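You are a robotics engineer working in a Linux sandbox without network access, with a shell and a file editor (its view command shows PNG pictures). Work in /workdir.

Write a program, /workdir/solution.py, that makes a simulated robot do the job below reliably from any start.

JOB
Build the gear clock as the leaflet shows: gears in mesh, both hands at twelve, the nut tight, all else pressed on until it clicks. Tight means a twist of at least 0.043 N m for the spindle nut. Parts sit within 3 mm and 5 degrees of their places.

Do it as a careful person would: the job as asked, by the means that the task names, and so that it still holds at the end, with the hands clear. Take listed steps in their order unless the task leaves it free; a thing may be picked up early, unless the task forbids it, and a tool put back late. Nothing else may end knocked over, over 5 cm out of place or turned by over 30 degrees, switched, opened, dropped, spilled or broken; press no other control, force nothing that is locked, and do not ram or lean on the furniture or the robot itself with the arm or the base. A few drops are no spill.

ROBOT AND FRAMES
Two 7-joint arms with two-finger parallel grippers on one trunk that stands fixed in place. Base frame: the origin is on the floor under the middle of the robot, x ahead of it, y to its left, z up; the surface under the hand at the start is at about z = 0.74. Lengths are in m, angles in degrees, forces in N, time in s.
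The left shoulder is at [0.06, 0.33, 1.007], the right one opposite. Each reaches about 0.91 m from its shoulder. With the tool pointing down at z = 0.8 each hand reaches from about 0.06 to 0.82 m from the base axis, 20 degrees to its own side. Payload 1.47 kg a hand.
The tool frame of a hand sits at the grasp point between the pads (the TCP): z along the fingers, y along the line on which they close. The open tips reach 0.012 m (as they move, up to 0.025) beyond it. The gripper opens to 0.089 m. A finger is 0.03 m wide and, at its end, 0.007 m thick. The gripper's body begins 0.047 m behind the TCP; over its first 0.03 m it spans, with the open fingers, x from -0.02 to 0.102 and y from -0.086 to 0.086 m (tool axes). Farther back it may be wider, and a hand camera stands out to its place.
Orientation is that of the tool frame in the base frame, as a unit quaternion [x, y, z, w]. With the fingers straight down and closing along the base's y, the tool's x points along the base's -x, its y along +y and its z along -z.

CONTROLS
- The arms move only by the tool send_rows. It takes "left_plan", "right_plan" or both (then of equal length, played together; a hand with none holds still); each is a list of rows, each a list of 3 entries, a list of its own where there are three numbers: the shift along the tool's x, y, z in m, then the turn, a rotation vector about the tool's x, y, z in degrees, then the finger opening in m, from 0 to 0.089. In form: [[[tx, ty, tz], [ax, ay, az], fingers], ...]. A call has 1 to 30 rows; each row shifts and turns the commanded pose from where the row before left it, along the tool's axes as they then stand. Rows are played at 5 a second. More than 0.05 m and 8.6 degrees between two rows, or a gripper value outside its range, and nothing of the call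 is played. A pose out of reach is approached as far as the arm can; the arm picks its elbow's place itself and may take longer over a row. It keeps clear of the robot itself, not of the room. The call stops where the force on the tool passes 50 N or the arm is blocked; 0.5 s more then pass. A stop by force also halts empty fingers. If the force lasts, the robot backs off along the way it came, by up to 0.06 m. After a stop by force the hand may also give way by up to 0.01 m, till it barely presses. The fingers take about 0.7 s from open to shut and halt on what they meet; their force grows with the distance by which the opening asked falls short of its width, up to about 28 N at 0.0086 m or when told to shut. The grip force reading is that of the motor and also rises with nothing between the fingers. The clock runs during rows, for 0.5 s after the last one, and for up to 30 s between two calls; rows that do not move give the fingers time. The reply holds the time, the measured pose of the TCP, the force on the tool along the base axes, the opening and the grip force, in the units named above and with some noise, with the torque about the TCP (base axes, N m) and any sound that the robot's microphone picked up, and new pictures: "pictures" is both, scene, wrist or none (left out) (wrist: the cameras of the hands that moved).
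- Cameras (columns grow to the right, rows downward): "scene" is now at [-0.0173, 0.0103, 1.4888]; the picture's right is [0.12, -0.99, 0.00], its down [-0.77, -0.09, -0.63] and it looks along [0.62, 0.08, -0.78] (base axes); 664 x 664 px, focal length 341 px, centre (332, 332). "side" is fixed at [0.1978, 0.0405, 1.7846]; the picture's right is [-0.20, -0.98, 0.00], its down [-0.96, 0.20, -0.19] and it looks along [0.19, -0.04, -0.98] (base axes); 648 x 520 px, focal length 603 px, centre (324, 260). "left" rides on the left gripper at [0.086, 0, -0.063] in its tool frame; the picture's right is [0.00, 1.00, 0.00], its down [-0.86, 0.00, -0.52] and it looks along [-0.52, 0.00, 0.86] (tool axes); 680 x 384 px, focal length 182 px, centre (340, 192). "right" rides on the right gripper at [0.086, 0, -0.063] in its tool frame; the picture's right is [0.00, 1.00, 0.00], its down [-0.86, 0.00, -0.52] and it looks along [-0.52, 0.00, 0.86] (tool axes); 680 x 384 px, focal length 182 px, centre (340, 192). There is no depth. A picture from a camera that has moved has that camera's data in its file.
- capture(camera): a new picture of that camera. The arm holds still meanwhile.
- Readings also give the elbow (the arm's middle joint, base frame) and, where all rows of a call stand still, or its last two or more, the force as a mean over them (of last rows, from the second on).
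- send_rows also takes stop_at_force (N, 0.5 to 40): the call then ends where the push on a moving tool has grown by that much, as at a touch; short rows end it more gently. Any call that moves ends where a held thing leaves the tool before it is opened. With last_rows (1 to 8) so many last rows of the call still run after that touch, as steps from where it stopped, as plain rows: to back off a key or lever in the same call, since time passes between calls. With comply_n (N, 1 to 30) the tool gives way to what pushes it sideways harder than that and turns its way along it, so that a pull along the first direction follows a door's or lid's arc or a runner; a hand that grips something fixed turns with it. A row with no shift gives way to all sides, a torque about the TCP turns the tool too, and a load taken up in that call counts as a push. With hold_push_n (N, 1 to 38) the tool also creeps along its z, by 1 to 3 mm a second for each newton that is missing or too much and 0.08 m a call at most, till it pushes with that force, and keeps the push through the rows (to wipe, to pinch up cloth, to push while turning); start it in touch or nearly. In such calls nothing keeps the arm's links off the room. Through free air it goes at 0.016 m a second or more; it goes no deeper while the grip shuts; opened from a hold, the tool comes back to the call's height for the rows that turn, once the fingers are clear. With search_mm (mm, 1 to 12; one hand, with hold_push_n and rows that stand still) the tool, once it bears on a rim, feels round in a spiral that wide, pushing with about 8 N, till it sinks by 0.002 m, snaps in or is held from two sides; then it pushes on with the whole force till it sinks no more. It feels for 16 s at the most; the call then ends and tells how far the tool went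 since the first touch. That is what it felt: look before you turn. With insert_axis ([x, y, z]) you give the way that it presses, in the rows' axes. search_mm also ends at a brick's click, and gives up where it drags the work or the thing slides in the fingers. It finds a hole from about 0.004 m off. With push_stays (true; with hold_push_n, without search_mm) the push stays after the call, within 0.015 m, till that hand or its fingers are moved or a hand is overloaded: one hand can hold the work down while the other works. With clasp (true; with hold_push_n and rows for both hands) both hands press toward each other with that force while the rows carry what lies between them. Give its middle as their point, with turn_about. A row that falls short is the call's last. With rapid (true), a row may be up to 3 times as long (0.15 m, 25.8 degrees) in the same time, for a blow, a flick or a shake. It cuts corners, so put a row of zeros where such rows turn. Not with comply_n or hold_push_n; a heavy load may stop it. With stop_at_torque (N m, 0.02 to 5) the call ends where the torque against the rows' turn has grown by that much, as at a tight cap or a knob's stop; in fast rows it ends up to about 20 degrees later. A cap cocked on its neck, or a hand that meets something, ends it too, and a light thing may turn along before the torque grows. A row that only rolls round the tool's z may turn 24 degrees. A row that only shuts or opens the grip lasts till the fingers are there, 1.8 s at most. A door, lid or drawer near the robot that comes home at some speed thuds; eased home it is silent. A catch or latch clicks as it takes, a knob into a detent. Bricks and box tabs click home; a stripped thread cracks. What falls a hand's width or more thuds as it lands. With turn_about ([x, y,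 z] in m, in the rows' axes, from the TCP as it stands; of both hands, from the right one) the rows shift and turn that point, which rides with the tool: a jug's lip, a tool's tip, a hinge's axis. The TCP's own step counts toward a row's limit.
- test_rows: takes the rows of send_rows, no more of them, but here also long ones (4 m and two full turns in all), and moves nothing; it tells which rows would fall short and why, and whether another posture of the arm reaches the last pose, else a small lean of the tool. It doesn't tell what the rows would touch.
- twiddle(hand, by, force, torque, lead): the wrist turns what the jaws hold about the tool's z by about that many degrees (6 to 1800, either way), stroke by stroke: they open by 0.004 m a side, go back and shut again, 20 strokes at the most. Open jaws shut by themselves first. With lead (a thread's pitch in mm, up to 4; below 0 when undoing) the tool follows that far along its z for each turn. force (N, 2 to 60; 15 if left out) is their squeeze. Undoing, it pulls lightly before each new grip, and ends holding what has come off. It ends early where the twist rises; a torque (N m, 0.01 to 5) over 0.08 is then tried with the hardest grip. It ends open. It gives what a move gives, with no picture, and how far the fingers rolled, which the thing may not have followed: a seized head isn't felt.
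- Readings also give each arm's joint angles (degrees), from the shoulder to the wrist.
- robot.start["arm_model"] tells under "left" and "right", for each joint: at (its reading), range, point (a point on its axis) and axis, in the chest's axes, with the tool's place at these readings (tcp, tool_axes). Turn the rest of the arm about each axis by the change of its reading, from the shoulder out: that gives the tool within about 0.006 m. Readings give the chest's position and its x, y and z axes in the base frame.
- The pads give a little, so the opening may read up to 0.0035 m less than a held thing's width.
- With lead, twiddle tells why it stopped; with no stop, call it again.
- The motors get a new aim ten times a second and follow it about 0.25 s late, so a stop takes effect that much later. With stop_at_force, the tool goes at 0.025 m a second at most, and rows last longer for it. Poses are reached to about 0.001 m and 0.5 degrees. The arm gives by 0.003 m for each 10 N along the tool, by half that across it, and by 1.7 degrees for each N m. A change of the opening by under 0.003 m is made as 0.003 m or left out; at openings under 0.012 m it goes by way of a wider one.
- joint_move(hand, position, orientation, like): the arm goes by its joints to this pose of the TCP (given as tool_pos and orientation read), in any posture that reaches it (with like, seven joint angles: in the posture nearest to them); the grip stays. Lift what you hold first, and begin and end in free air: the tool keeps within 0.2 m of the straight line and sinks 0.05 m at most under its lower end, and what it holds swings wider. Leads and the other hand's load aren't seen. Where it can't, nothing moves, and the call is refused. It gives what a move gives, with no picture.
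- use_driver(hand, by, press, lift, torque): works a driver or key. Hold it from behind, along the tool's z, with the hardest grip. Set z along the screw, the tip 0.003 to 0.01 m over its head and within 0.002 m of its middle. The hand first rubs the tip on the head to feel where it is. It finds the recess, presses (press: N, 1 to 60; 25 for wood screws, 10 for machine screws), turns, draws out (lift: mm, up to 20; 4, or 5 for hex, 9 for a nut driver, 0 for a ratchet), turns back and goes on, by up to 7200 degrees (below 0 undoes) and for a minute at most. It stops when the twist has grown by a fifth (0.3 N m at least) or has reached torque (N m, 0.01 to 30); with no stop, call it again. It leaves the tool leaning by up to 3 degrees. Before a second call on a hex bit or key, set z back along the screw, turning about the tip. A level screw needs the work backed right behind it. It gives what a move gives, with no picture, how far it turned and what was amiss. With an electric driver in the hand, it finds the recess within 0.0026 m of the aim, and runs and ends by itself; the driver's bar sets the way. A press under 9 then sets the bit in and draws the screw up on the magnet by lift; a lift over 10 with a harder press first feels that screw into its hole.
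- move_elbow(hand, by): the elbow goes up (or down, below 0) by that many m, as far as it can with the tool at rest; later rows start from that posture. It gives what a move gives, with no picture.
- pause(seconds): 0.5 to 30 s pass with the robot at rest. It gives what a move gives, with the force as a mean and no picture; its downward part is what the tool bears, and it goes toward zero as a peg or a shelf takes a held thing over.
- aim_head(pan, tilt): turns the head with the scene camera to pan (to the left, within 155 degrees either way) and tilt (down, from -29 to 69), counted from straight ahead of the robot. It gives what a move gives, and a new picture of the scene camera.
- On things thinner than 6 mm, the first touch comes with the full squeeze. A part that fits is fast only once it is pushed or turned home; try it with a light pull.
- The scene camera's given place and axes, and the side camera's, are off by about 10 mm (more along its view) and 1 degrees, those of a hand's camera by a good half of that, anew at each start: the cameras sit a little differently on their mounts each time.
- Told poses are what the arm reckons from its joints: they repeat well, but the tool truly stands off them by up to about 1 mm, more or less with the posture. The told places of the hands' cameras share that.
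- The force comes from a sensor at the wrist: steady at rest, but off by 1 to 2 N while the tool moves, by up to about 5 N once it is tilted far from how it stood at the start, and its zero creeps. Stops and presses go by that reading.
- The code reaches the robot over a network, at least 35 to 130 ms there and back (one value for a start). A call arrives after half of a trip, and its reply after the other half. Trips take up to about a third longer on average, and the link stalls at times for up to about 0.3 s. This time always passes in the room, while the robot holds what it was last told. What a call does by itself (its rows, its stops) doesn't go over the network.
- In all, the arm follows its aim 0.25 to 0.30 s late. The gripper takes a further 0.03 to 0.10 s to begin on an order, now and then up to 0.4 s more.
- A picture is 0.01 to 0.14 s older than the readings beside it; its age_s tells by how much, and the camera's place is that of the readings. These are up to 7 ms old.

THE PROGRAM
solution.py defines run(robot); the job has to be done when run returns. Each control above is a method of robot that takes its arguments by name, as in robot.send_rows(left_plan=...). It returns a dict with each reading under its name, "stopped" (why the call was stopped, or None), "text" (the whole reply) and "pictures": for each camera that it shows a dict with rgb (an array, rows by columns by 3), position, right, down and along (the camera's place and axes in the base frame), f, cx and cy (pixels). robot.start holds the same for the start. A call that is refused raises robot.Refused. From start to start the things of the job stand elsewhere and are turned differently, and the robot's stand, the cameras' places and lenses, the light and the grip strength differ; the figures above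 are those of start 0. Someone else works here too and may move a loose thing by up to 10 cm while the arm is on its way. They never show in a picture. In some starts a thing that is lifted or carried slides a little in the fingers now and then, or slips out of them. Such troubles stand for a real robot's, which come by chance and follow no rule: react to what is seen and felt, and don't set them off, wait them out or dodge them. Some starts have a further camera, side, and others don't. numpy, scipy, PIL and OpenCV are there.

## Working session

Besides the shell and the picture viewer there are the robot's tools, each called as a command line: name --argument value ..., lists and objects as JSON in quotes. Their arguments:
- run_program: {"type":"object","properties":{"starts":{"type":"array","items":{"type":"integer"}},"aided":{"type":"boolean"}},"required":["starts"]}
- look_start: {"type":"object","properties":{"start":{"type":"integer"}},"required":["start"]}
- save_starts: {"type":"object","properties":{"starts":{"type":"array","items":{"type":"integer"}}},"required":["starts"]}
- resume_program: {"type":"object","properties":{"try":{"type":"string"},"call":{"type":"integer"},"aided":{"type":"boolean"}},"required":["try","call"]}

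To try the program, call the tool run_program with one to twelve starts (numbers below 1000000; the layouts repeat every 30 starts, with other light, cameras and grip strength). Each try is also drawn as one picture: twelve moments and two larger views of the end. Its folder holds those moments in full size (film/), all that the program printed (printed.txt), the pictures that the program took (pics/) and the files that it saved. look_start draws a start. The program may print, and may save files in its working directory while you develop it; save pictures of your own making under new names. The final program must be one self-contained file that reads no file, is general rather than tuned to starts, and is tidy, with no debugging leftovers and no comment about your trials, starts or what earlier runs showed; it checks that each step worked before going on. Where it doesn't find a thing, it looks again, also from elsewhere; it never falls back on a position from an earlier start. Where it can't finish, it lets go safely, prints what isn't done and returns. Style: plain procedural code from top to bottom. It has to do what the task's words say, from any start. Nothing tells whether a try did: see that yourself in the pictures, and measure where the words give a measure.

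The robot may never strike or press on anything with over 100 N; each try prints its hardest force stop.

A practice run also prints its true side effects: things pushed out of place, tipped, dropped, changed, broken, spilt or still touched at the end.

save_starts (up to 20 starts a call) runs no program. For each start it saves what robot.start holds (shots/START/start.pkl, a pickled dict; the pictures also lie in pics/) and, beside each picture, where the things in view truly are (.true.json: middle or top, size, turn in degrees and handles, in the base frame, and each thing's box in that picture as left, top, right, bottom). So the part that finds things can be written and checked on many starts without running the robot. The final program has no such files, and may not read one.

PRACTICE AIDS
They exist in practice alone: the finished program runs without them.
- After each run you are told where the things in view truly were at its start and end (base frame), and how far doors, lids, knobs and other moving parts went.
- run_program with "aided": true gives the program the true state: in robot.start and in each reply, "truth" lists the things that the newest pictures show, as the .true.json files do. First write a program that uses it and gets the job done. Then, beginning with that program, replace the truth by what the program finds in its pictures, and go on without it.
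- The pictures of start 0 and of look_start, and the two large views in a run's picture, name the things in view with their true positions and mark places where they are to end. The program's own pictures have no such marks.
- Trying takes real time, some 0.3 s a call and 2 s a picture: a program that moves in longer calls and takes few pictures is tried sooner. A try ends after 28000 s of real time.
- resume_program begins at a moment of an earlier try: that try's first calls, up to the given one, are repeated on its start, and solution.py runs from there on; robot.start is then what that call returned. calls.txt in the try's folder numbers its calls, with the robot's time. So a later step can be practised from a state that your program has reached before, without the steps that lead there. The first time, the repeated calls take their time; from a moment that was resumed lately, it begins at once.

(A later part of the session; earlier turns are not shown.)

```bash
cd /workdir && cat src/80_fit.py
```

```text
# Fitting a part

def seat_yaw(job, arm, step, cost=0):
    """A yaw over a seat at which the fingers clear the axles and a further cost, given per yaw, is low."""
    seat = seat_of(job, step)
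    yaws = yaw_choices(arm, seat)
    axles = np.array([on_plaque(job.plaque, axle) for axle in AXLES if apart(axle, step.spot) > 1])
    room = apart(finger_prints(seat, yaws, step.part.width + 7)[:, :, None], axles).min((1, 2))
    return yaws[np.argmin(cost + 0.02 * abs(yaws - easy_yaw(arm, seat)) + np.clip(15 - room, 0, None))]


def carry_over_pin(job, arm, step):
    """Carries the held part to just over its pin, turned as it has to sit. Tells if it is still held."""
    yaws = yaw_choices(arm, seat_of(job, step))
    cramped = np.minimum(np.arange(len(yaws)), np.arange(len(yaws))[::-1]) < 4
    yaw = seat_yaw(job, arm, step, abs(turn_missing(job, step, yaws + arm.held[3])) + 6 * cramped)
    goal = tool_for(arm, seat_of(job, step, step.pin + 4), yaw)
    if travel(job, arm, goal, yaw) and holds(arm, step.part):
        lower(arm, goal[2], 4, 3)
        play(arm, [(STILL, STILL)])
    return holds(arm, step.part) and apart(arm.at, goal) < 4


def line_up(job, arm, step):
    """Measures the held part against the plaque in one picture and turns it right.

    Returns the TCP's place with the part on the pin's top, or None if the part or the plaque is lost.
    """
    refound = False
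    for _ in range(4):
        pose = in_hand(arm, arm.held)
        far = apart(pose, seat_of(job, step)) > 6 or pose[2] > job.plaque[2] + step.pin + 15
        if far and not carry_over_pin(job, arm, step):
            return None
        view = look(arm)
        if not track_plaque(job, view) and not refound:
            refound = refind_plaque(job, arm)
            if not refound:
                return None
            continue
        arm.held = fit_hold(view, arm, step.part)
        pose = in_hand(arm, arm.held)
        if apart(pose, seat_of(job, step)) <= 6:
            yaws = yaw_choices(arm, pose)
            yaw = np.clip(yaw_of(arm.axes) + turn_missing(job, step, pose[3]), yaws.min() - 6, yaws.max() + 6)
            go(arm, tool_for(arm, seat_of(job, step, step.pin + 2), yaw), yaw)
            return tool_for(arm, seat_of(job, step, step.pin), yaw_of(arm.axes))
    return None


def gauge_slide(arm, part, top):
    """Rests the rim of a part that has slid in the fingers on its pin, to learn how far it has slid along them."""
    centre_on(arm, top + part.width / 4 * arm.axes[:, 1])
    lower(arm, top[2] - 8, 3.5)
    arm.held += (top[2] - arm.at[2]) * np.array([-1, 0, 1, 0])
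    log("  GAUGE", top[2] - arm.at[2])  #dev
    glide(arm, arm.aim + 6 * UP, step=2)


def put_on_pin(job, arm, step):
    """Lowers the held part onto its pin, trying beside the aim while it lands on the pin's top. Tells if it went on."""
    arm.clicked = False
    for radius in (0.7, 1.0, 1.4, 1.8):
        along, depths = arm.held[0], []
        top = line_up(job, arm, step)
        if top is not None and abs(arm.held[0] - along) > 1.5:
            gauge_slide(arm, step.part, top)
            top = line_up(job, arm, step)
        if top is None:
            return False
        for shift in [STILL] + [radius * spin(yaw_of(arm.axes) + angle)[:, 0] for angle in (180, 0, 120, 240, 60, 300)]:
            centre_on(arm, top + shift)
            bottom, zero = top[2] - step.pin + step.home - 2, arm.force[2]
            lower(arm, bottom, 3.5)
            sunk = top[2] - arm.at[2]
            log("  sunk", sunk, "foot", step.pin - sunk, "xy err", (spin(-yaw_of(arm.axes)) @ (arm.at - top))[:2])  #dev
            if not holds(arm, step.part):
                return False
            on_pin = sunk > (1.2 if step.part.fit == "screw" else 3)
            if not on_pin:
                glide(arm, arm.aim + 4 * UP, step=2, rest=3)
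                on_pin = zero - arm.force[2] > 2.2
                log("  pull", zero - arm.force[2])  #dev
            elif step.part.fit != "screw" and step.pin - sunk > step.home + 2.5:
                lower(arm, bottom, 7)
                log("  pushed on: foot", step.pin - top[2] + arm.at[2])  #dev
            if on_pin:
                release(job, arm)
                return True
            depths.append(sunk)
            if min(depths) < -1.5 or min(depths) > 1.2 and len(depths) > 2:
                arm.held += min(depths) * np.array([-1, 0, 1, 0])
                break
    return False


def look_at_seat(job, arm, step, turn=0):
    """A picture from over a seat that also updates the plaque's pose, or None."""
    arm.opening = 60
    for refound in (False, True):
        seat = seat_of(job, step)
        yaws = yaw_choices(arm, seat)
        travel(job, arm, seat, np.clip(seat_yaw(job, arm, step) + turn * arm.side, yaws.min(), yaws.max()))
        view = look(arm)
        if track_plaque(job, view) or refound:
            return view
        if not refind_plaque(job, arm):
            break
    return None


def touch_top(job, arm, step):
    """Touches a part's top with the fingertips, either side of a pin that stands out. Returns its foot's height."""
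    arm.opening = 0 if step.pin < step.home + step.part.height else step.part.width / 2 + 2.6
    top = seat_of(job, step, step.home + step.part.height + TIP)
    travel(job, arm, top, seat_yaw(job, arm, step))
    if not lower(arm, max(top[2] + 8, job.plaque[2] + step.pin + TIP + 3), 3, 3):
        centre_on(arm, top)
        lower(arm, top[2] - 6, 3)
    log("  touch: foot", tips_level(arm) - job.plaque[2] - step.part.height, "gap", arm.gap, arm.clicked)  #dev
    return tips_level(arm) - job.plaque[2] - step.part.height


def gear_turn(job, arm, step):
    """The turn that a gear on its axle lacks to mesh, or None if it isn't there."""
    part = step.part
    for turn in (0, 35, 70):
        view = look_at_seat(job, arm, step, turn)
        if view is None:
            break
        view = brightened(view)
        poses = np.array([np.r_[seat_of(job, step, height), yaw] for height in np.arange(-1, 12, 1.5) + step.home
                          for yaw in np.arange(0, part.period, 3)])
        pose = poses[edge_scores(view, part.outline, poses, 0.7).argmax()]
        pose, score = fit_part(view, part, pose, 0, 0)
        log("  seen", score, pose[:3] - seat_of(job, step), "lacks", turn_missing(job, step, pose[3]))  #dev
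        if score > 0.27:
            step.yaw = pose[3] - job.plaque[3]
            return turn_missing(job, step, pose[3])
    return None


def hand_turn(job, arm, step):
    """The turn that a hand on the spindle lacks to point at twelve, or None if it isn't seen."""
    blade, best, lacking = step.part.blade, 0.35, None
    for turn in (0, 35, 70):
        view = look_at_seat(job, arm, step, turn)
        if view is None:
            break
        poses = np.array([np.r_[seat_of(job, step, step.home), yaw] for yaw in range(0, 360, 2)])
        pose = poses[edge_scores(view, blade, poses, 0.7).argmax()]
        pose, _ = fit_outline(lambda trial: [(view, trial)], blade, pose, [0.4, 0.4, 0.01, 5], [1.5, 1.2, 1.2], swell=0.5)
        score = edge_scores(view, blade, pose)
        log("  blade", step.name, score, "lacks", turn_missing(job, step, pose[3]))  #dev
        if score > best:
            best, lacking = score, turn_missing(job, step, pose[3])
        if best > 0.58:
            break
    return lacking


def turn_on_pin(job, arm, step, foot, turn):
    """Grips a part on its pin, turns it and lets it down. A hand goes beyond its aim first, which frees its catch."""
    log("TURN on pin", turn)  #dev
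    yaws = yaw_choices(arm, seat_of(job, step))
    askew = off_flats(step.part, job.plaque[3] + 90 - turn - yaws)
    turn = np.clip(turn, -np.ptp(yaws) / 2, np.ptp(yaws) / 2)
    yaw = seat_yaw(job, arm, step, abs((yaws + turn)[:, None] - yaws).min(1) + 3 * abs(askew))
    goal = seat_of(job, step, foot + step.part.tips + TIP)
    arm.opening = step.part.width + 8
    travel(job, arm, goal, yaw)
    lower(arm, goal[2], 4, 2)
    centre_on(arm, goal)
    set_fingers(arm, 0)
    if step.part.fit == "click":
        glide(arm, arm.aim, facing(yaw + turn + 7 * np.sign(turn)), turn_step=4)
    glide(arm, arm.aim, facing(yaw + turn), turn_step=4)
    lower(arm, arm.aim[2] - foot + step.home - 2, 3.5)
    release(job, arm)


def mesh(job, arm, step):
    """Checks by sight and touch that a gear is down on its axle, and turns it into mesh if it rides on its mate."""
    for wiggle in (0, 4, -4, 8, -8, 0):
        turn = gear_turn(job, arm, step)
        if turn is None:
            return False
        foot = touch_top(job, arm, step)
        if abs(foot - step.home) < 1.4:
            return True
        turn_on_pin(job, arm, step, max(foot, step.home), turn + wiggle)
    return False


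def is_on_pin(job, arm, step):
    return look_at_seat(job, arm, step) is not None and touch_top(job, arm, step) > step.home - 3.5


def click_on(job, arm, step):
    """Presses on a part until it clicks, giving way to the side so that the push stays straight."""
    for _ in range(3):
        if not is_on_pin(job, arm, step):
            return False
        if arm.clicked:
            return True
        play(arm, [(STILL, STILL)] * 2)
        start, zero = arm.aim, arm.force
        for _ in range(30):
            load = arm.force - zero
            if arm.clicked or load[2] > 38 or not glide(arm, arm.aim + np.r_[0.3 * load[:2], -1.5]):
                break
        log("  pressed", load, "foot", tips_level(arm) - job.plaque[2] - step.part.height, arm.clicked)  #dev
        glide(arm, start, step=5)
        if arm.clicked:
            return True
    return False


def set_to_twelve(job, arm, step):
    """Turns a hand on the spindle until it is seen to point at twelve, and clicks it home again where that frees it."""
    for tolerance in (2, 2, 2.5, 2.5, 3, 3, 3.5, 4):
        turn = hand_turn(job, arm, step)
        if turn is None or abs(turn) < tolerance:
            return turn is not None
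        turn_on_pin(job, arm, step, step.home, turn)
        if not click_on(job, arm, step):
            break
    return False


def twist_home(arm, last_yaw, zero):
    """Turns the held nut on in small steps while its twist rises. Returns the twist that it bore over three steps."""
    twists = [0, 0, 0]
    while len(twists) < 18 and yaw_of(arm.aim_axes) > last_yaw and min(twists[-3:]) < 0.07:
        glide(arm, arm.aim, facing(yaw_of(arm.aim_axes) - 2.5), rest=2)
        twists.append(arm.twist - zero)
        if len(twists) > 11 and max(twists[-3:]) < 0.02:
            break
    log("   twists", np.array(twists[3:]), arm.gap)  #dev
    return min(twists[-3:])


def tighten(job, arm, step):
    """Screws the nut down stroke by stroke. Tells if it is down and tight."""
    resisted = 0
    for stroke in range(50):
        arm.opening = step.part.width + 9
        if stroke % 5 == 0 or arm.aim[2] > job.plaque[2] + TRAVEL - 5:
            if look_at_seat(job, arm, step) is None:
                return False
            arm.opening = step.part.width + 9
            travel(job, arm, seat_of(job, step), yaw_choices(arm, seat_of(job, step)).max())
            lower(arm, job.plaque[2] + step.home + 3.5 + TIP, 4, 2)
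        grip = seat_of(job, step, step.home + 3.5 + TIP)
        yaws = yaw_choices(arm, grip)
        glide(arm, grip, facing(yaws.max()), turn_step=8.5, rest=2)
        centre_on(arm, grip)
        zero = arm.twist
        set_fingers(arm, 0)
        log("  stroke", stroke, "gap", arm.gap, "zero", zero, arm.twist, (arm.at - grip))  #dev
        if not holds(arm, step.part):
            release(job, arm)
            return False
        if resisted and twist_home(arm, yaws.min(), zero) > max(0.05, 0.075 - 0.006 * resisted):
            release(job, arm)
            if touch_top(job, arm, step) < step.home + 2.2:
                return True
            rise(job, arm)
            continue
        free = glide(arm, arm.aim, facing(yaws.min()), turn_step=7, stop_at_torque=0.04)
        resisted = 0 if free else resisted + 1
        if resisted: log("   resists", arm.twist - zero, yaw_of(arm.axes))  #dev
        set_fingers(arm, step.part.width + 9)
    return False


def fasten(job, arm, step):
    """Finishes a part that has been put on its pin. Tells if it is there and fast."""
    if step.part.fit == "mesh":
        return mesh(job, arm, step)
    if step.part.fit == "screw":
        return is_on_pin(job, arm, step) and tighten(job, arm, step)
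    return click_on(job, arm, step)


def bring_within_reach(job):
    """Draws the plaque nearer by an axle or the bare spindle while a seat that is still to fill lies too far off."""
    for _ in range(3):
        waiting = [step for step in job.steps if not step.done]
        seat = max((seat_of(job, step) for step in waiting), key=lambda point: stretch(handiest(job, point), point))
        excess = stretch(handiest(job, seat), seat) - REACH
        if excess < 5:
            return
        posts = [step for step in job.steps if step.name == "cap" or step.name == "hour hand" and not step.done]
        post = min(posts, key=lambda step: (min(stretch(arm, seat_of(job, step)) for arm in job.arms) > REACH + 10,
                                            apart(seat_of(job, step), seat)))
        arm = use(job, handiest(job, seat_of(job, post)))
        if look_at_seat(job, arm, post) is None:
            return
        grip = seat_of(job, post, 16 + TIP)
        arm.opening = 26
        log("DRAW plaque", post.spot, excess)  #dev
        if travel(job, arm, grip, seat_yaw(job, arm, post)) and not lower(arm, grip[2], 4, 2):
            set_fingers(arm, 0)
            glide(arm, arm.aim - [min(45, 1.3 * excess + 15), 0, 0], step=4, stop_at_force=25)
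            log("  drawn", arm.gap, arm.force, arm.stopped)  #dev
        release(job, arm)
        refind_plaque(job, arm)


def do_step(job, step):
    """Fetches a part and fits it, beginning anew when it is missed, lost or has to be set down."""
    failed, duds, left_at, lost_at, pushes = [], [], None, None, 0
    for _ in range(30):
        bring_within_reach(job)
        sight = find_part(job, step, left_at, lost_at, duds)
        if sight is None and not duds:
            return False
        if sight is None:
            duds = []
            continue
        grip = choose_grip(job, step, sight, failed)
        arm = use(job, grip.arm)
        arm.lost_at = None
        higher = grasp(job, arm, sight, grip, 3 + 4 * min(len(failed) + bool(sight.part.lean), 3))
        if arm.held is None:
            log("GRASP failed")  #dev
            failed.append(grip)
            left_at = sight.pose if len(failed) > 1 or step.name in job.upset else None
            if len(failed) > 5 or higher < 3 and arm.gap < 10:
                failed, duds = [], duds + [sight.pose]
            elif pushes < 2 and step.name in job.upset and -3 < past_edge(job.plaque, sight.pose) < step.part.radius + 14:
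                push_plaque(job, arm, sight.pose)
                failed, pushes = [], pushes + 1
            continue
        if sight.part.lean or sight.slope.any() or grip.shift or higher > 3:
            left_at = take_to_dial(job, arm, sight, grip)
        elif not can_fit(job, arm, seat_of(job, step)):
            left_at = hand_over(job, arm, step, sight)
        elif put_on_pin(job, arm, step):
            if fasten(job, arm, step):
                return step.part.period != 360 or set_to_twelve(job, arm, step)
            log("FASTEN failed")  #dev
            left_at, arm.lost_at = None, seat_of(job, step)
        elif holds(arm, step.part):
            left_at = arm.source
            put_down(job, arm, left_at, grip.yaw)
        else:
            log("LOST", arm.gap, arm.lost_at)  #dev
            left_at, arm.lost_at = None, arm.at if arm.lost_at is None else arm.lost_at
            release(job, arm)
        failed, lost_at = [], arm.lost_at
        if lost_at is not None or sight.part.lean:
            job.upset.add(step.name)
    return False


def make_job(robot):
    return SimpleNamespace(robot=robot, arms=[make_arm(robot, "left", 1), make_arm(robot, "right", -1)], arm=None,
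                           plaque=np.array([500.0, 0, 759, 0]), steps=leaflet_steps(), viewpoints=list(VIEWPOINTS),
                           upset=set())


def build(job):
    for step in job.steps:
        if step.done: continue  #dev
        log("=====", step.name, "call", CALLS[0])  #dev
        step.done = do_step(job, step)
        if not step.done:
            break
        if step is job.steps[-1]: [hand_turn(job, job.arm, s) for s in job.steps[12:14] if stretch(job.arm, seat_of(job, s)) < 700]  #dev


def run(robot):
    job = make_job(robot)
    try:
        if get_ready(job):
            build(job)
    except robot.Refused as refusal:
        print("The robot refused a move:", refusal)
    if job.arm is not None:
        if job.arm.held is not None:
            put_down(job, job.arm, job.arm.source, yaw_of(job.arm.axes))
        park(job, job.arm)
    missing = [step.name for step in job.steps if not step.done]
    print("Not done: " + ", ".join(missing) if missing else "The clock is built.")
```

```bash
cd /workdir && cat src/20_pictures.py src/30_plaque.py src/40_find.py
```

```text
# Pictures

def make_view(picture, mount=np.zeros(6)):
    u, _, v = np.linalg.svd(np.array([picture["right"], picture["down"], picture["along"]]).T)
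    rgb = cv2.GaussianBlur(picture["rgb"].astype(np.float32), (0, 0), 0.5)
    view = dict(told_eye=1000 * np.array(picture["position"]), told_axes=u @ v, f=picture["f"],
                centre=np.array([picture["cx"], picture["cy"]]) - 0.5, rgb=rgb, edges=edge_field(rgb),
                shown=np.pad(np.ones(np.subtract(rgb.shape[:2], 8), np.float32), 4))
    return mounted(view, mount)


def mounted(view, mount):
    """The view with its camera shifted and turned on its mount."""
    axes = view["told_axes"]
    return dict(view, eye=view["told_eye"] + axes @ mount[:3], axes=axes @ turned(mount[3:]))


def tilted(view, centre, tilt):
    """The view in the frame of a thing that is tilted about a centre, by angles about x and y."""
    back = turned([*tilt, 0]).T
    return dict(view, eye=centre + back @ (view["eye"] - centre), axes=back @ view["axes"])


def project(view, points):
    local = (points - view["eye"]) @ view["axes"]
    return local[..., :2] / np.maximum(local[..., 2:], 1e-3) * view["f"] + view["centre"]


def in_picture(view, pixels):
    return sample(view["shown"], pixels) > 0.5


def brightened(view):
    """The view with its shadows lifted."""
    rgb = 24 * np.sqrt(view["rgb"] + 4)
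    return dict(view, rgb=rgb, edges=edge_field(rgb))


def tip_length(gap):
    """How far the fingertips stand beyond the TCP at an opening."""
    return np.interp(gap, [0, 10, 30, 40, 60, 89], [24.3, TIP, TIP, 24.2, 20.9, 11.7])


def hide_fingers(view, tool, axes, gap):
    """Marks what the fingers cover as not shown."""
    tip = tip_length(gap) + 1
    for side in (-1, 1):
        for thickness, end in ((9, tip), (16, tip - 14)):
            corners = np.array([[x, side * (gap / 2 + y), z]
                                for x in (-16, 16) for y in (-0.3, thickness) for z in (end, -45)])
            hull = cv2.convexHull(np.round(8 * project(view, tool + corners @ axes.T)).astype(np.int32))
            cv2.fillConvexPoly(view["shown"], hull, 0, shift=3)
    return view


def sample(image, pixels):
    """Bilinear samples of an image at any array of pixel positions."""
    flat = np.clip(pixels, -9, 9999).astype(np.float32).reshape(-1, 2)
    padded = np.zeros((-(-len(flat) // 1024) * 1024, 2), np.float32)
    padded[:len(flat)] = flat
    values = cv2.remap(image, padded.reshape(-1, 1024, 2), None, cv2.INTER_LINEAR, borderMode=cv2.BORDER_REPLICATE)
    return values.reshape((-1,) + image.shape[2:])[:len(flat)].reshape(pixels.shape[:-1] + image.shape[2:])


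def level_grid(centre, half, step):
    """A square of points at the height of its centre."""
    shifts = step * np.arange(-(half // step), half // step + 1)
    return centre[:3] + np.stack(np.meshgrid(shifts, shifts, [0], indexing="ij"), -1)[:, :, 0]


def drawn(view, outline, poses):
    """Of each rib the point that the camera sees against the background, its pixel and the normal there."""
    out, ribs = outline[:, 0], outline[:, 1:]
    eye = (view["eye"] - poses[..., :3])[..., None, :] @ spin(poses[..., 3])
    sight = eye - ribs[:, 0]
    outward = (ribs * out[:, None]).sum(-1) * sight[..., 2:] - ribs[..., 2] * (out * sight).sum(-1, keepdims=True)
    points = ribs[np.arange(len(ribs)), outward.argmax(-1)]
    pixels = project(view, placed(points, poses))
    along = unit(project(view, placed(points + 0.1 * np.cross(UP, out), poses)) - pixels)
    return points, pixels, along[..., ::-1] * [-1, 1]


def find_edges(view, pixels, normals, reach, tint=None):
    """Offsets along the normals to the nearest clear edge, and which of them are clear."""
    steps = np.arange(-reach - 1, reach + 1.01, 0.25)
    colours = sample(view["rgb"], pixels[:, None] + steps[:, None] * normals[:, None])
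    change = colours[:, :-4] - colours[:, 4:]
    strength = np.linalg.norm(change, axis=-1) if tint is None else change @ tint
    steps = steps[2:-2]
    best = (strength * np.exp(-0.5 * (steps / reach) ** 2))[:, 2:-2].argmax(1) + 2
    peak = strength[np.arange(len(best)), best]
    weight = np.clip(strength - 0.6 * peak[:, None], 0, None) * (abs(steps - steps[best, None]) < 1.3)
    offsets = (weight * steps).sum(1) / (weight.sum(1) + 1e-9)
    return offsets, (peak > 8) & in_picture(view, pixels)


def fit_outline(scene, outline, start, spread, reaches, tint=None, prior=None, swell=0.001):
    """Fits parameters so that an outline lies on the edges in the pictures.

    scene(parameters) lists (view, pose) pairs; spread is the width of the prior for each parameter, and swell that
    for the pixels by which blur makes the thing look larger or smaller.
    Returns the parameters and, per pair, which outline points lie on an edge.
    """
    values, spread = np.r_[start, 0.0], np.r_[spread, swell]
    prior = values if prior is None else np.r_[prior, 0.0]
    for reach in reaches:
        matches = []
        for view, pose in scene(values[:-1]):
            points, pixels, normals = drawn(view, outline, pose)
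            offsets, clear = find_edges(view, pixels, normals, reach, tint)
            matches.append((points, pixels + offsets[:, None] * normals, normals, clear))

        def misses(trial):
            return np.concatenate([((project(view, placed(points, pose)) - found) * normals).sum(1) + trial[-1]
                                   for (view, pose), (points, found, normals, _) in zip(scene(trial[:-1]), matches)])

        clear = np.concatenate([match[3] for match in matches])
        scale = max(0.35, reach / 4)
        miss = misses(values)
        slope = np.stack([(misses(values + step) - miss) / 1e-3 for step in 1e-3 * np.eye(len(values))], 1)
        slope[~clear] = 0
        change = np.zeros(len(values))
        for _ in range(4):
            weight = 0.3 / (scale ** 2 + (miss + slope @ change) ** 2)
            change = -np.linalg.solve(slope.T @ (slope * weight[:, None]) + np.diag(spread ** -2),
                                      slope.T @ (weight * miss) + (values - prior) / spread ** 2)
        values = values + change
    return values[:-1], (clear & (abs(misses(values)) < 0.6)).reshape(len(matches), -1)


def edge_field(rgb):
    """Per pixel, the edge's direction as a doubled angle, with a length that nears 1 for strong edges."""
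    gx, gy = cv2.Scharr(rgb, -1, 1, 0) / 23, cv2.Scharr(rgb, -1, 0, 1) / 23
    field = np.stack([(gx * gx - gy * gy).sum(-1), 2 * (gx * gy).sum(-1)], -1)
    strength = np.sqrt(np.linalg.norm(field, axis=-1, keepdims=True))
    return (unit(field) * strength / (strength + 12)).astype(np.float32)


def edge_scores(view, outline, poses, blur=0.3):
    """For each pose, how well the outline lies on edges of its own direction."""
    field = cv2.GaussianBlur(view["edges"], (0, 0), blur)
    _, pixels, normals = drawn(view, outline, poses)
    x, y = normals[..., 0], normals[..., 1]
    found = sample(field, pixels)
    shown = in_picture(view, pixels)
    agreement = (found[..., 0] * (x * x - y * y) + found[..., 1] * 2 * x * y) * shown
    return agreement.sum(-1) / np.maximum(shown.sum(-1), 0.6 * len(outline))


def around(pose, reach, step, turns=(0,)):
    shifts = np.arange(-reach, reach + 1e-6, step)
    return pose + np.array([[x, y, 0, turn] for turn in turns for x in shifts for y in shifts])


# Seeing the plaque

def spot_plaque(view, centre, half):
    """The rough pose of a teal board with a pale dial near a point, or None."""
    grid = level_grid(centre, half + 160, 4)
    pixels = project(view, grid)
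    colours = sample(view["rgb"], pixels)
    seen = in_picture(view, pixels)
    teal = np.log((colours[..., 1:].min(-1) + 15) / (colours[..., 0] + 15))
    warm, cold = np.percentile(teal[seen], [10, 99])
    teal = (np.clip((teal - 0.35 * warm - 0.65 * cold) / (0.15 * (cold - warm)), -1, 1) * seen).astype(np.float32)
    best, pose = 0.9, None
    for yaw in range(0, 360, 4):
        local = level_grid(STILL, 160, 4) @ spin(yaw)
        beyond = (abs(local[..., :2]) - BOARD).max(-1)
        dial = apart(local, DIAL) < 59
        board, fringe = (beyond < 0) & ~dial, (beyond > 0) & (beyond < 16)
        pattern = board / board.sum() - dial / dial.sum() / 2 - fringe / fringe.sum() / 2
        scores = cv2.matchTemplate(teal, pattern.astype(np.float32), cv2.TM_CCORR)
        if scores.max() > best:
            row, column = np.unravel_index(scores.argmax(), scores.shape)
            best, pose = scores.max(), np.r_[grid[row + 40, column + 40], yaw]
    log("spot", best, pose)  #dev
    return pose


def fit_plaque(view, guess, spread, reaches, least):
    """The plaque's pose from its dial, washers and border, or None if too few of their points fit."""
    pose, fitting = fit_outline(lambda trial: [(view, trial)], PLAQUE, guess, spread, reaches, WARM)
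    normals = PLAQUE[fitting[0], 0, :2]
    log("  plaque", pose, fitting[0, :120].sum(), fitting[0, 120:216].sum(), fitting[0, 216:].sum(), np.linalg.eigvalsh(normals.T @ normals)[0])  #dev
    return pose if len(normals) >= least and np.linalg.eigvalsh(normals.T @ normals)[0] > least / 4 else None


def see_plaque(view, near, height_spread):
    """Finds the plaque afresh in a picture of a hand's camera."""
    pose = spot_plaque(view, near, 120)
    if pose is None:
        return None
    return fit_plaque(view, pose, [8, 8, height_spread, 4], [10, 8, 6, 4, 3, 2, 1.5, 1.5], 100)


def fit_mount(sightings, height):
    """The plaque's pose and the camera's error on its mount, from (view, pose as seen) pairs."""
    corners = np.array([[x, y, 0] for x in (-90, 0, 90) for y in (-60, 0, 60)])
    prior = np.r_[sightings[0][1][:2], height, sightings[0][1][3], np.zeros(6)]
    spread = np.array([30, 30, 0.01, 5, 6, 6, 6, 0.7, 0.7, 0.7])

    def scene(trial):
        return [(mounted(view, trial[4:]), trial[:4]) for view, _ in sightings]

    def misses(trial):
        gaps = [(placed(corners, pose) - view["eye"]) @ view["axes"] - (placed(corners, seen) - old["eye"]) @ old["axes"]
                for (view, pose), (old, seen) in zip(scene(trial), sightings)]
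        return np.r_[np.ravel(gaps), (trial - prior) / spread]

    rough = least_squares(misses, prior, loss="soft_l1").x
    values, fitting = fit_outline(scene, PLAQUE, rough, spread, [4, 3, 2, 1.5, 1.5, 1.2], WARM, prior)
    log("mount", rough, values, fitting.sum(1))  #dev
    return values[:4], values[4:], fitting.sum(1).min() > 100


# Seeing the parts

def tone_of(colours):
    logs = np.log(colours + 5)
    return np.stack([logs[..., 0] - logs[..., 1], logs[..., 2] - logs[..., 1], logs[..., 1]], -1)


def tone_at(view, points):
    return tone_of(np.median(sample(view["rgb"], project(view, points)), 0))


def tone_gap(a, b):
    return np.linalg.norm((a - b) * [1, 1, 0.22], axis=-1)


def busy(view, points):
    """How strong the edges are at points, from 0 to 1."""
    return np.linalg.norm(sample(view["edges"], project(view, points)), axis=-1)


def at_level(view, point, level):
    """Where the line of sight through a point meets a height."""
    return point + (point - view["eye"]) * ((level - point[..., 2]) / (point[..., 2] - view["eye"][2]))[..., None]


def fit_part(view, part, guess, reach, swing):
    """A part's pose within a reach and a swing of a guess, and how well its outline fits there."""
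    swing = min(swing, part.period / 2)
    poses = around(guess, reach, 1.25, np.linspace(-swing, swing, 1 + 2 * int(np.ceil(swing / 4))))
    pose = poses[edge_scores(view, part.outline, poses, 0.7).argmax()]
    pose, _ = fit_outline(lambda trial: [(view, trial)], part.outline, pose, [2, 2, 0.01, 5], [1.5, 1.2, 1.2])
    return pose, edge_scores(view, part.outline, pose)


def peaks_of(scores, least, count):
    """The indices of the highest local peaks in a map."""
    rows, columns = np.nonzero((scores == cv2.dilate(scores, np.ones((7, 7)))) & (scores > least))
    order = np.argsort(-scores[rows, columns])[:count]
    return rows[order], columns[order]


def lumps(view, part, centre, half):
    """Points at the height of a centre where something of about a part's size and colour stands out."""
    grid = level_grid(centre, half + 36, 2)
    pixels = project(view, grid)
    colours = sample(view["rgb"], pixels)
    tones = tone_of(colours)
    contrast = np.linalg.norm(tones - tone_of(cv2.medianBlur(colours.astype(np.uint8), 41) + 0.0), axis=-1)
    alike = np.exp(-(tone_gap(tones - view["white"], part.tone) / 0.3) ** 2)
    stuff = alike * np.clip(np.maximum(contrast / 0.3, 2 * busy(view, grid) - 0.6), 0, 1) * in_picture(view, pixels)
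    span = apart(level_grid(STILL, 36, 2), STILL)
    core, halo = span < part.radius, (span > part.radius + 3) & (span < part.radius + 9)
    pattern = core / core.sum() - halo / halo.sum()
    scores = cv2.matchTemplate(stuff.astype(np.float32), pattern.astype(np.float32), cv2.TM_CCORR)
    return grid[18:-18, 18:-18][peaks_of(scores, max(0.1, 0.3 * scores.max()), 10)]


def rounds(view, plaque, part, centre, half):
    """Points at the height of a centre where a round outline of a part's size shows, even on ground of its colour."""
    grid = level_grid(centre, half, 2)
    pixels = project(view, grid)
    gap = tone_gap(tone_of(sample(cv2.blur(view["rgb"], (5, 5)), pixels)) - view["white"], part.tone)
    scores = edge_scores(view, part.outline[::2], standing_at(view, plaque, part, grid), 1.2) - 0.6 * gap
    return grid[peaks_of((scores * in_picture(view, pixels)).astype(np.float32), 0.05, 6)]


def past_edge(plaque, points):
    return (abs(spot_of(plaque, points)) - BOARD).max(-1)


def ground_at(plaque, points):
    """The height of what lies under points: the dial, the plaque or else a tray."""
    on_dial = apart(spot_of(plaque, points), DIAL) < 59
    return plaque[2] + np.where(past_edge(plaque, points) < 0, DIAL_HEIGHT * on_dial, -TRAY_DEPTH)


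def standing_at(view, plaque, part, points):
    """The poses of a part whose middle is seen at points."""
    ground = ground_at(plaque, at_level(view, points, plaque[2] + 5))
    return np.concatenate([at_level(view, points, ground + part.height / 2)[..., :2],
                           np.stack([ground, 0 * ground], -1)], -1)


def petal_score(view, part, pose):
    """How well a picture agrees with a fallen rose, whose foot is plain and whose petals are full of edges."""
    if not part.period:
        return 0.2 - busy(view, placed(circles([9], part.height), pose)).mean()
    foot, petals = (np.array([(x, y, 25) for y in range(-7, 8)]) for x in (6.5, -3))
    return busy(view, placed(petals, pose)).mean() - busy(view, placed(foot, pose)).mean() - 0.3


def sighting(view, part, guess, reach):
    """A part's best pose near a guess, with a score for how well shape, colour and a clear surround agree with it."""
    pose, score = fit_part(view, part, guess, reach, 180)
    tone = tone_at(view, placed(circles(part.width * np.array([0.15, 0.25, 0.35]), 0.7 * part.height), pose))
    surround, _, _ = drawn(view, ring(part.radius + 4, [(0, 0), (0, 0.8 * part.height)], 48), pose)
    crowded = np.mean(busy(view, placed(surround, pose)) > 0.5)
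    if "CANDS" in globals(): CANDS.append((part, pose, score, tone - view["white"], crowded))  #dev
    score -= 0.6 * tone_gap(tone - view["white"], part.tone) + 0.8 * max(0, crowded - 0.25)
    if part.lean:
        score += 0.04 + part.petals * 0.5 * petal_score(view, part, pose)
    return SimpleNamespace(view=view, part=part, pose=pose, score=score, tone=tone - view["white"], slope=STILL[:2])


def leaning_gear(view, part, guess):
    """A sighting of a gear that may lean on something, found by the top of its hub.

    Its pose is that of an upright gear with the hub at the same place, and its slope points uphill.
    """
    bright, lift = brightened(view), np.r_[part.height * UP, 0]
    grid = level_grid(at_level(view, guess[:3] + part.height / 2 * UP, guess[2] + part.height), 16, 0.7)
    hubs = edge_scores(bright, HUB_TOP, np.pad(grid, ((0, 0), (0, 0), (0, 1))), 0.8).astype(np.float32)
    tilts = [tilt for tilt in level_grid(STILL, 42, 7)[..., :2].reshape(-1, 2) if np.hypot(*tilt) < 45]
    best, start = -1, np.r_[guess + lift, 0, 0]
    for top in grid[peaks_of(hubs, 0, 3)]:
        for centre in (at_level(view, top, top[2] + rise) for rise in (-6, 0, 6, 12, 18, 24)):
            poses = around(np.r_[centre, 0], 0, 1, np.arange(6) * part.period / 6)
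            for tilt in tilts:
                scores = edge_scores(tilted(bright, centre, tilt), part.outline, poses - lift, 1)
                if scores.max() > best:
                    best, start = scores.max(), np.r_[poses[scores.argmax()], tilt]
    values, _ = fit_outline(lambda trial: [(tilted(bright, trial[:3], trial[4:]), trial[:4] - lift)], part.outline,
                            start, [2, 2, 3, 5, 5, 5], [2.5, 2, 1.5, 1.2, 1.2])
    sight = sighting(tilted(view, values[:3], values[4:]), part, values[:4] - lift, 0)
    axis = turned([*values[4:], 0]) @ UP
    sight.view, sight.slope = view, -axis[:2] * (axis[2] < 0.99)
    sight.pose[:2] += 4 * sight.slope
    sight.pose[2] += 6 * np.hypot(*sight.slope)
    log("   leaning", values, sight.score)  #dev
    return sight


def outdone(sight):
    """Tells if a part of another kind fits better where one was sighted."""
    part, gap = sight.part, tone_gap(sight.tone, sight.part.tone)
    rivals = [other for other in PARTS.values() if other.radius > 0.7 * part.radius and tone_gap(other.tone, part.tone) > 0
              and (tone_gap(other.tone, part.tone) < 0.45 or tone_gap(other.tone, sight.tone) < gap)]
    return any(sighting(sight.view, other, sight.pose, 1.25).score > sight.score for other in rivals)


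def spot_parts(view, plaque, part, centre, half, fitted, wary):
    """Sightings of the loose parts of a kind near a centre; when wary, also of what might be a fallen one.

    fitted: middles and radii of the parts on the plaque.
    """
    centre = with_height(centre, plaque[2] - TRAY_DEPTH + part.height / 2)
    points = list(lumps(view, part, centre, half))
    if wary and part.fallen:
        points += list(rounds(view, plaque, part, centre, half))
    sights = []
    for point in points:
        if any(apart(at_level(view, middle, point[2]), point) < radius + 3 for middle, radius in fitted):
            continue
        guess = standing_at(view, plaque, part, point)
        if wary and part.fit == "mesh":
            sight = leaning_gear(view, part, guess)
        else:
            sight = max((sighting(view, posture, guess + [0, 0, 0, yaw], 5) for posture, yaw in postures(part, wary)),
                        key=lambda seen: seen.score)
        if sight.score > (0.05 if wary else part.least) and not outdone(sight):
            sights.append(sight)
            log("   spotted", sight.pose, sight.score, sight.part.lean)  #dev
        elif sight.score > 0.6 * part.least: log("   rejected", sight.pose, sight.score)  #dev
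    return sorted(sights, key=lambda seen: -seen.score)


def postures(part, wary):
    """The ways that a part may rest, each with the yaw around which to try it."""
    fallen = [(posture, yaw) for posture in part.fallen for yaw in ((0, 180) if posture.period else (0,))]
    return [(part, 0)] + fallen * wary


def knob_score(sight, tone):
    """How cleanly a knob's outline parts its tone from all else, and if it is on its head, how dark its bore is."""
    view, part, on_head = sight.view, sight.part, sight.part.lean and not sight.part.period
    unlike = np.linalg.norm((tone_of(view["rgb"]) - tone) * [1, 1, 0.1], axis=-1).astype(np.float32)
    poses = around(sight.pose, 1.5, 0.375, np.arange(-12, 13, 6) if part.period else (0,))
    _, pixels, normals = drawn(view, part.outline[:40] if on_head else part.outline, poses)
    normals = normals * np.sign(((pixels - pixels.mean(1, keepdims=True)) * normals).sum(-1, keepdims=True))
    inside, outside, beyond = (sample(unlike, pixels + step * normals) for step in (-1.2, 1.2, 3.6))
    score = 2 * ((outside - inside) / (np.max([inside, outside, beyond], 0) + 0.03)).mean(-1).max()
    if on_head:
        rim, bore = (tone_at(view, placed(circles([radius], part.height), sight.pose)) for radius in (4.8, 1.2))
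        score += 1.5 * np.clip((rim - bore).sum() - 0.3, -0.3, 0.3)
    return score


def identify(view, plaque, part, point):
    """How a part rests at a point, from a close picture from above. None if it isn't there."""
    guess = standing_at(view, plaque, part, point + part.height / 2 * UP)
    if part.fit == "mesh":
        sight = leaning_gear(view, part, guess)
        return sight if sight.score > part.least and not outdone(sight) else None
    sights = [sighting(view, posture, guess + [0, 0, rise, yaw], 7.5)
              for posture, yaw in postures(part, True) for rise in (-6, 0, 5)]
    sight = max(sights, key=lambda seen: seen.score)
    if sight.score < 0.75 * part.least or outdone(sight):
        log("   identify none", sight.pose, sight.score)  #dev
        return None
    if part.fallen and not part.petals:
        tone = tone_at(view, placed(circles(part.width * np.array([0.25, 0.35]), 0.7 * part.height), sight.pose))
        sight = max(sights, key=lambda seen: seen.score + knob_score(seen, tone))
    log("   identify", sight.pose, sight.score, sight.part.lean, np.array([s.score + (knob_score(s, tone) if part.fallen and not part.petals else 0) for s in sights]).reshape(-1, 3).max(1))  #dev
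    sight.pose[2] = guess[2]
    return sight


def free_spot(view, pose, part, allowed):
    """The roomiest allowed point of the surface that a part stands on, or None."""
    grid = level_grid(pose, 200, 2)
    bare = ((busy(view, grid) < 0.4) & in_picture(view, project(view, grid))).astype(np.uint8)
    bare = cv2.erode(bare, np.ones((3, 3)), borderValue=0)
    _, labels = cv2.connectedComponents(bare, connectivity=4)
    beside = labels[(apart(grid, pose) < part.radius + 16) & (labels > 0)]
    if not len(beside):
        return None
    room = 2 * cv2.distanceTransform(bare, cv2.DIST_L2, 5) * (labels == np.bincount(beside).argmax()) * allowed(grid)
    return grid[np.unravel_index(room.argmax(), room.shape)] if room.max() > part.radius + 6 else None
```

```bash
cd /workdir && cat dev/x_torto.py; echo -----; cat dev/x_tortg.py; echo ----; cat dev/log.py; echo ----; cat dev/ed.py; echo ---; cat dev/res.py; echo ---; cat dev/step.sh; cat dev/steps.py; ls; ls runs | tail -20
```

```text
def body(job):
    rng=np.random.default_rng(int(job.plaque[0]*10)+SEED); carry=globals()['carry_over_pin']; dropped=set()
    def clumsy(job,arm,step):
        key=id(step)
        if key in dropped or not WHICH(step): return carry(job,arm,step)
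        dropped.add(key); goal=with_height(arm.aim+(seat_of(job,step)-arm.aim)*rng.uniform(.1,1),job.plaque[2]+TRAVEL)
        way=unit(goal-arm.aim); yaw=yaw_of(arm.aim_axes); go(arm,goal-20*way,easy_yaw(arm,goal)); yaw=yaw_of(arm.aim_axes)
        glide(arm,arm.aim,facing(yaw)@turned([0,rng.uniform(-TILT,TILT),0]))
        plan=[[(arm.aim_axes.T@way*.018).tolist(),[0,0,0],0 if i<1 else step.part.width/1000+.02] for i in range(4)]
        read(arm,arm.robot.send_rows(**{arm.name+'_plan':plan})); arm.aim,arm.aim_axes=arm.at,arm.axes
        log('TEST DROP',step.name,arm.at); arm.lost_at=arm.at; go(arm,arm.aim,yaw); set_fingers(arm,0)
        return False
    globals()['carry_over_pin']=clumsy
    bad=set()
    for s in job.steps:
        if s.name in bad: continue
        log("=====", s.name, "call", CALLS[0]); s.done=do_step(job,s)
        if not s.done:
            log("STEP failed"); bad.add(s.name)
            if len(bad)>1 or s.part.fit=='mesh' or s.part.period==360 or not refind_plaque(job,job.arm): break
SEED=1; TILT=15
WHICH=lambda step: bool(step.part.fallen)
_build=build
def _b(job):
    global build
    build=_build; body(job)
build=_b
-----
def body(job):
    rng=np.random.default_rng(int(job.plaque[0])+SEED); carry=globals()['carry_over_pin']; dropped=set()
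    def clumsy(job,arm,step):
        key=id(step)
        if key in dropped or not WHICH(step): return carry(job,arm,step)
        dropped.add(key); goal=with_height(arm.aim+(seat_of(job,step)-arm.aim)*rng.uniform(.1,1),job.plaque[2]+TRAVEL)
        way=unit(goal-arm.aim); yaw=yaw_of(arm.aim_axes); go(arm,goal-20*way,easy_yaw(arm,goal)); yaw=yaw_of(arm.aim_axes)
        glide(arm,arm.aim,facing(yaw)@turned([0,rng.uniform(-TILT,TILT),0]))
        plan=[[(arm.aim_axes.T@way*.018).tolist(),[0,0,0],0 if i<1 else step.part.width/1000+.02] for i in range(4)]
        read(arm,arm.robot.send_rows(**{arm.name+'_plan':plan})); arm.aim,arm.aim_axes=arm.at,arm.axes
        log('TEST DROP',step.name,arm.at); arm.lost_at=arm.at; go(arm,arm.aim,yaw); set_fingers(arm,0)
        return False
    globals()['carry_over_pin']=clumsy
    rest=job.steps[4:]
    for s in job.steps[:4]:
        log("=====", s.name, "call", CALLS[0]); s.done=do_step(job,s)
        if not s.done: break
SEED=0; TILT=15
WHICH=lambda step: step.part.fit=="mesh"
_build=build
def _b(job):
    global build
    build=_build; body(job)
build=_b
----


np.set_printoptions(suppress=True, linewidth=220, precision=2)
CALLS=[0]
def log(*a):
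    with open('log.txt', 'a') as f: print(*[round(float(x), 2) if isinstance(x, (float, np.floating)) else x for x in a], file=f)
class Counted:
    def __init__(s,r): s.r=r; s.start=r.start; s.Refused=r.Refused
    def __getattr__(s,n):
        def f(**k):
            CALLS[0]+=1
            r=getattr(s.r,n)(**k)
            if n=='capture': log('  [pic',CALLS[0],k['camera']+']')
            return r
        return f
----
def sub(f,a,b):
    s=open(f).read(); assert s.count(a)==1,(f,s.count(a),a)
    open(f,'w').write(s.replace(a,b))
def between(f,a,b,new):
    s=open(f).read(); i=s.index(a); j=s.index(b,i) if b else len(s)
    open(f,'w').write(s[:i]+new+s[j:])
---
"""res.py RUN CALL [body.py]: builds a solution.py that goes on from that call of that run."""
import sys,re,subprocess,numpy as np,os
run,call=sys.argv[1],int(sys.argv[2]); L=open(f'/workdir/runs/{run}/log.txt').read().splitlines()
res={}; plaque=None; idx=-1; arm='left'
for l in L:
    m=re.match(r'  \[pic (\d+) (\w+)',l)
    if m:
        if int(m.group(1))>call: break
        arm=m.group(2)
    if l.startswith('====='):
        if int(l.split()[-1])>call: break
        idx+=1
    if l.startswith('RESULT'): res[l.split()[1]]=eval(l[l.index('['):])
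    if l.startswith('  plaque') and float(l.split()[-1])>25: plaque=[float(x) for x in re.search(r'\[(.*?)\]',l).group(1).split()]
body=open(sys.argv[3]).read() if len(sys.argv)>3 else 'def body(job):\n    build(job)\n'
open('/workdir/dev/x_res.py','w').write(f'''
{body}
def run(robot):
    import traceback
    robot=Counted(robot); CALLS[0]={call}
    job=make_job(robot); job.plaque=np.array({plaque}); res={res}
    for arm in job.arms:
        arm.mount=np.array(res[arm.name][4:10]); arm.white=np.array(res[arm.name][10:]); log("RESULT",arm.name,res[arm.name])
        if arm.name=="{arm}": job.arm=arm
        arm.park=np.array([350,job.plaque[1]+470*arm.side,job.plaque[2]+220])
    for s in job.steps[:{idx}]: s.done=True; s.yaw=0
    job.index={idx}
    try: body(job)
    except Exception: log(traceback.format_exc()); raise
''')
os.chdir('/workdir'); subprocess.run(['python3','build.py','dev/x_res.py']); print('step',idx,arm,plaque)
---
#!/bin/bash
# step.sh RUN CALL [N]: compact log of one step
awk -v c=$2 '/^=====/{on=($NF==c)} on' /workdir/runs/$1/log.txt | grep -v "choice\|lift pull\|^spot\|^  at\|  plaque\|spotted\|rejected\|elbow\|leaning" | sed -e 's/stopped in row.*asked.*/(stop)/' -e 's/; the commanded.*//' -e 's/  */ /g' | awk '/\[pic/{p=$2; next} /identify/{printf "%s ", p} {print}' | sed -e 's/\] \([-0-9.]* [0-9]*\) \[.*/] \1/' | cut -c1-110 | tr '\n' '|' | sed -e 's/|GRASP failed|/ X\n/g' -e 's/|\([0-9]*  identify\)/\n\1/g' | head -${3:-12} | cut -c1-${W:-230}
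import sys,glob,re
for p in sys.argv[1:]:
  for d in sorted(glob.glob('/workdir/runs/'+p+'*')):
    t=open(d+'/log.txt').read(); out=[]
    for s in t.split('===== ')[1:]:
        h=s.split('\n')[0]; 
        if 'gear' in h and 'TEST' not in s: continue
        ev=''.join({'GRASP failed':'g','TIP OVER':'T','PUT DOWN':'P','REFIND':'R','FASTEN failed':'F','STEP failed':'XXX','LOST':'L','DRAW':'D','PUSH':'U','WARY':'.'}[m] for m in re.findall('GRASP failed|TIP OVER|PUT DOWN|REFIND|FASTEN failed|STEP failed|LOST|DRAW|PUSH|WARY',s))
        ev=re.sub(r'\.{4,}','~',ev)
        out.append(h.replace(' call ','@').replace(' rose','').replace(' hand','')+':'+(ev if len(ev)<26 else ev[:18]+'…'+ev[-6:]))
    print(d.split('/')[-1],' '.join(out))
build.py
dev
pics
runs
shots
solution.py
src
start0
036_start28
036_start29
037_start40
037_start50
037_start51
037_start52
037_start53
037_start55
037_start56
037_start57
037_start58
037_start59
038_start1
038_start10
038_start20
038_start22
038_start27
038_start28
038_start29
038_start4
```

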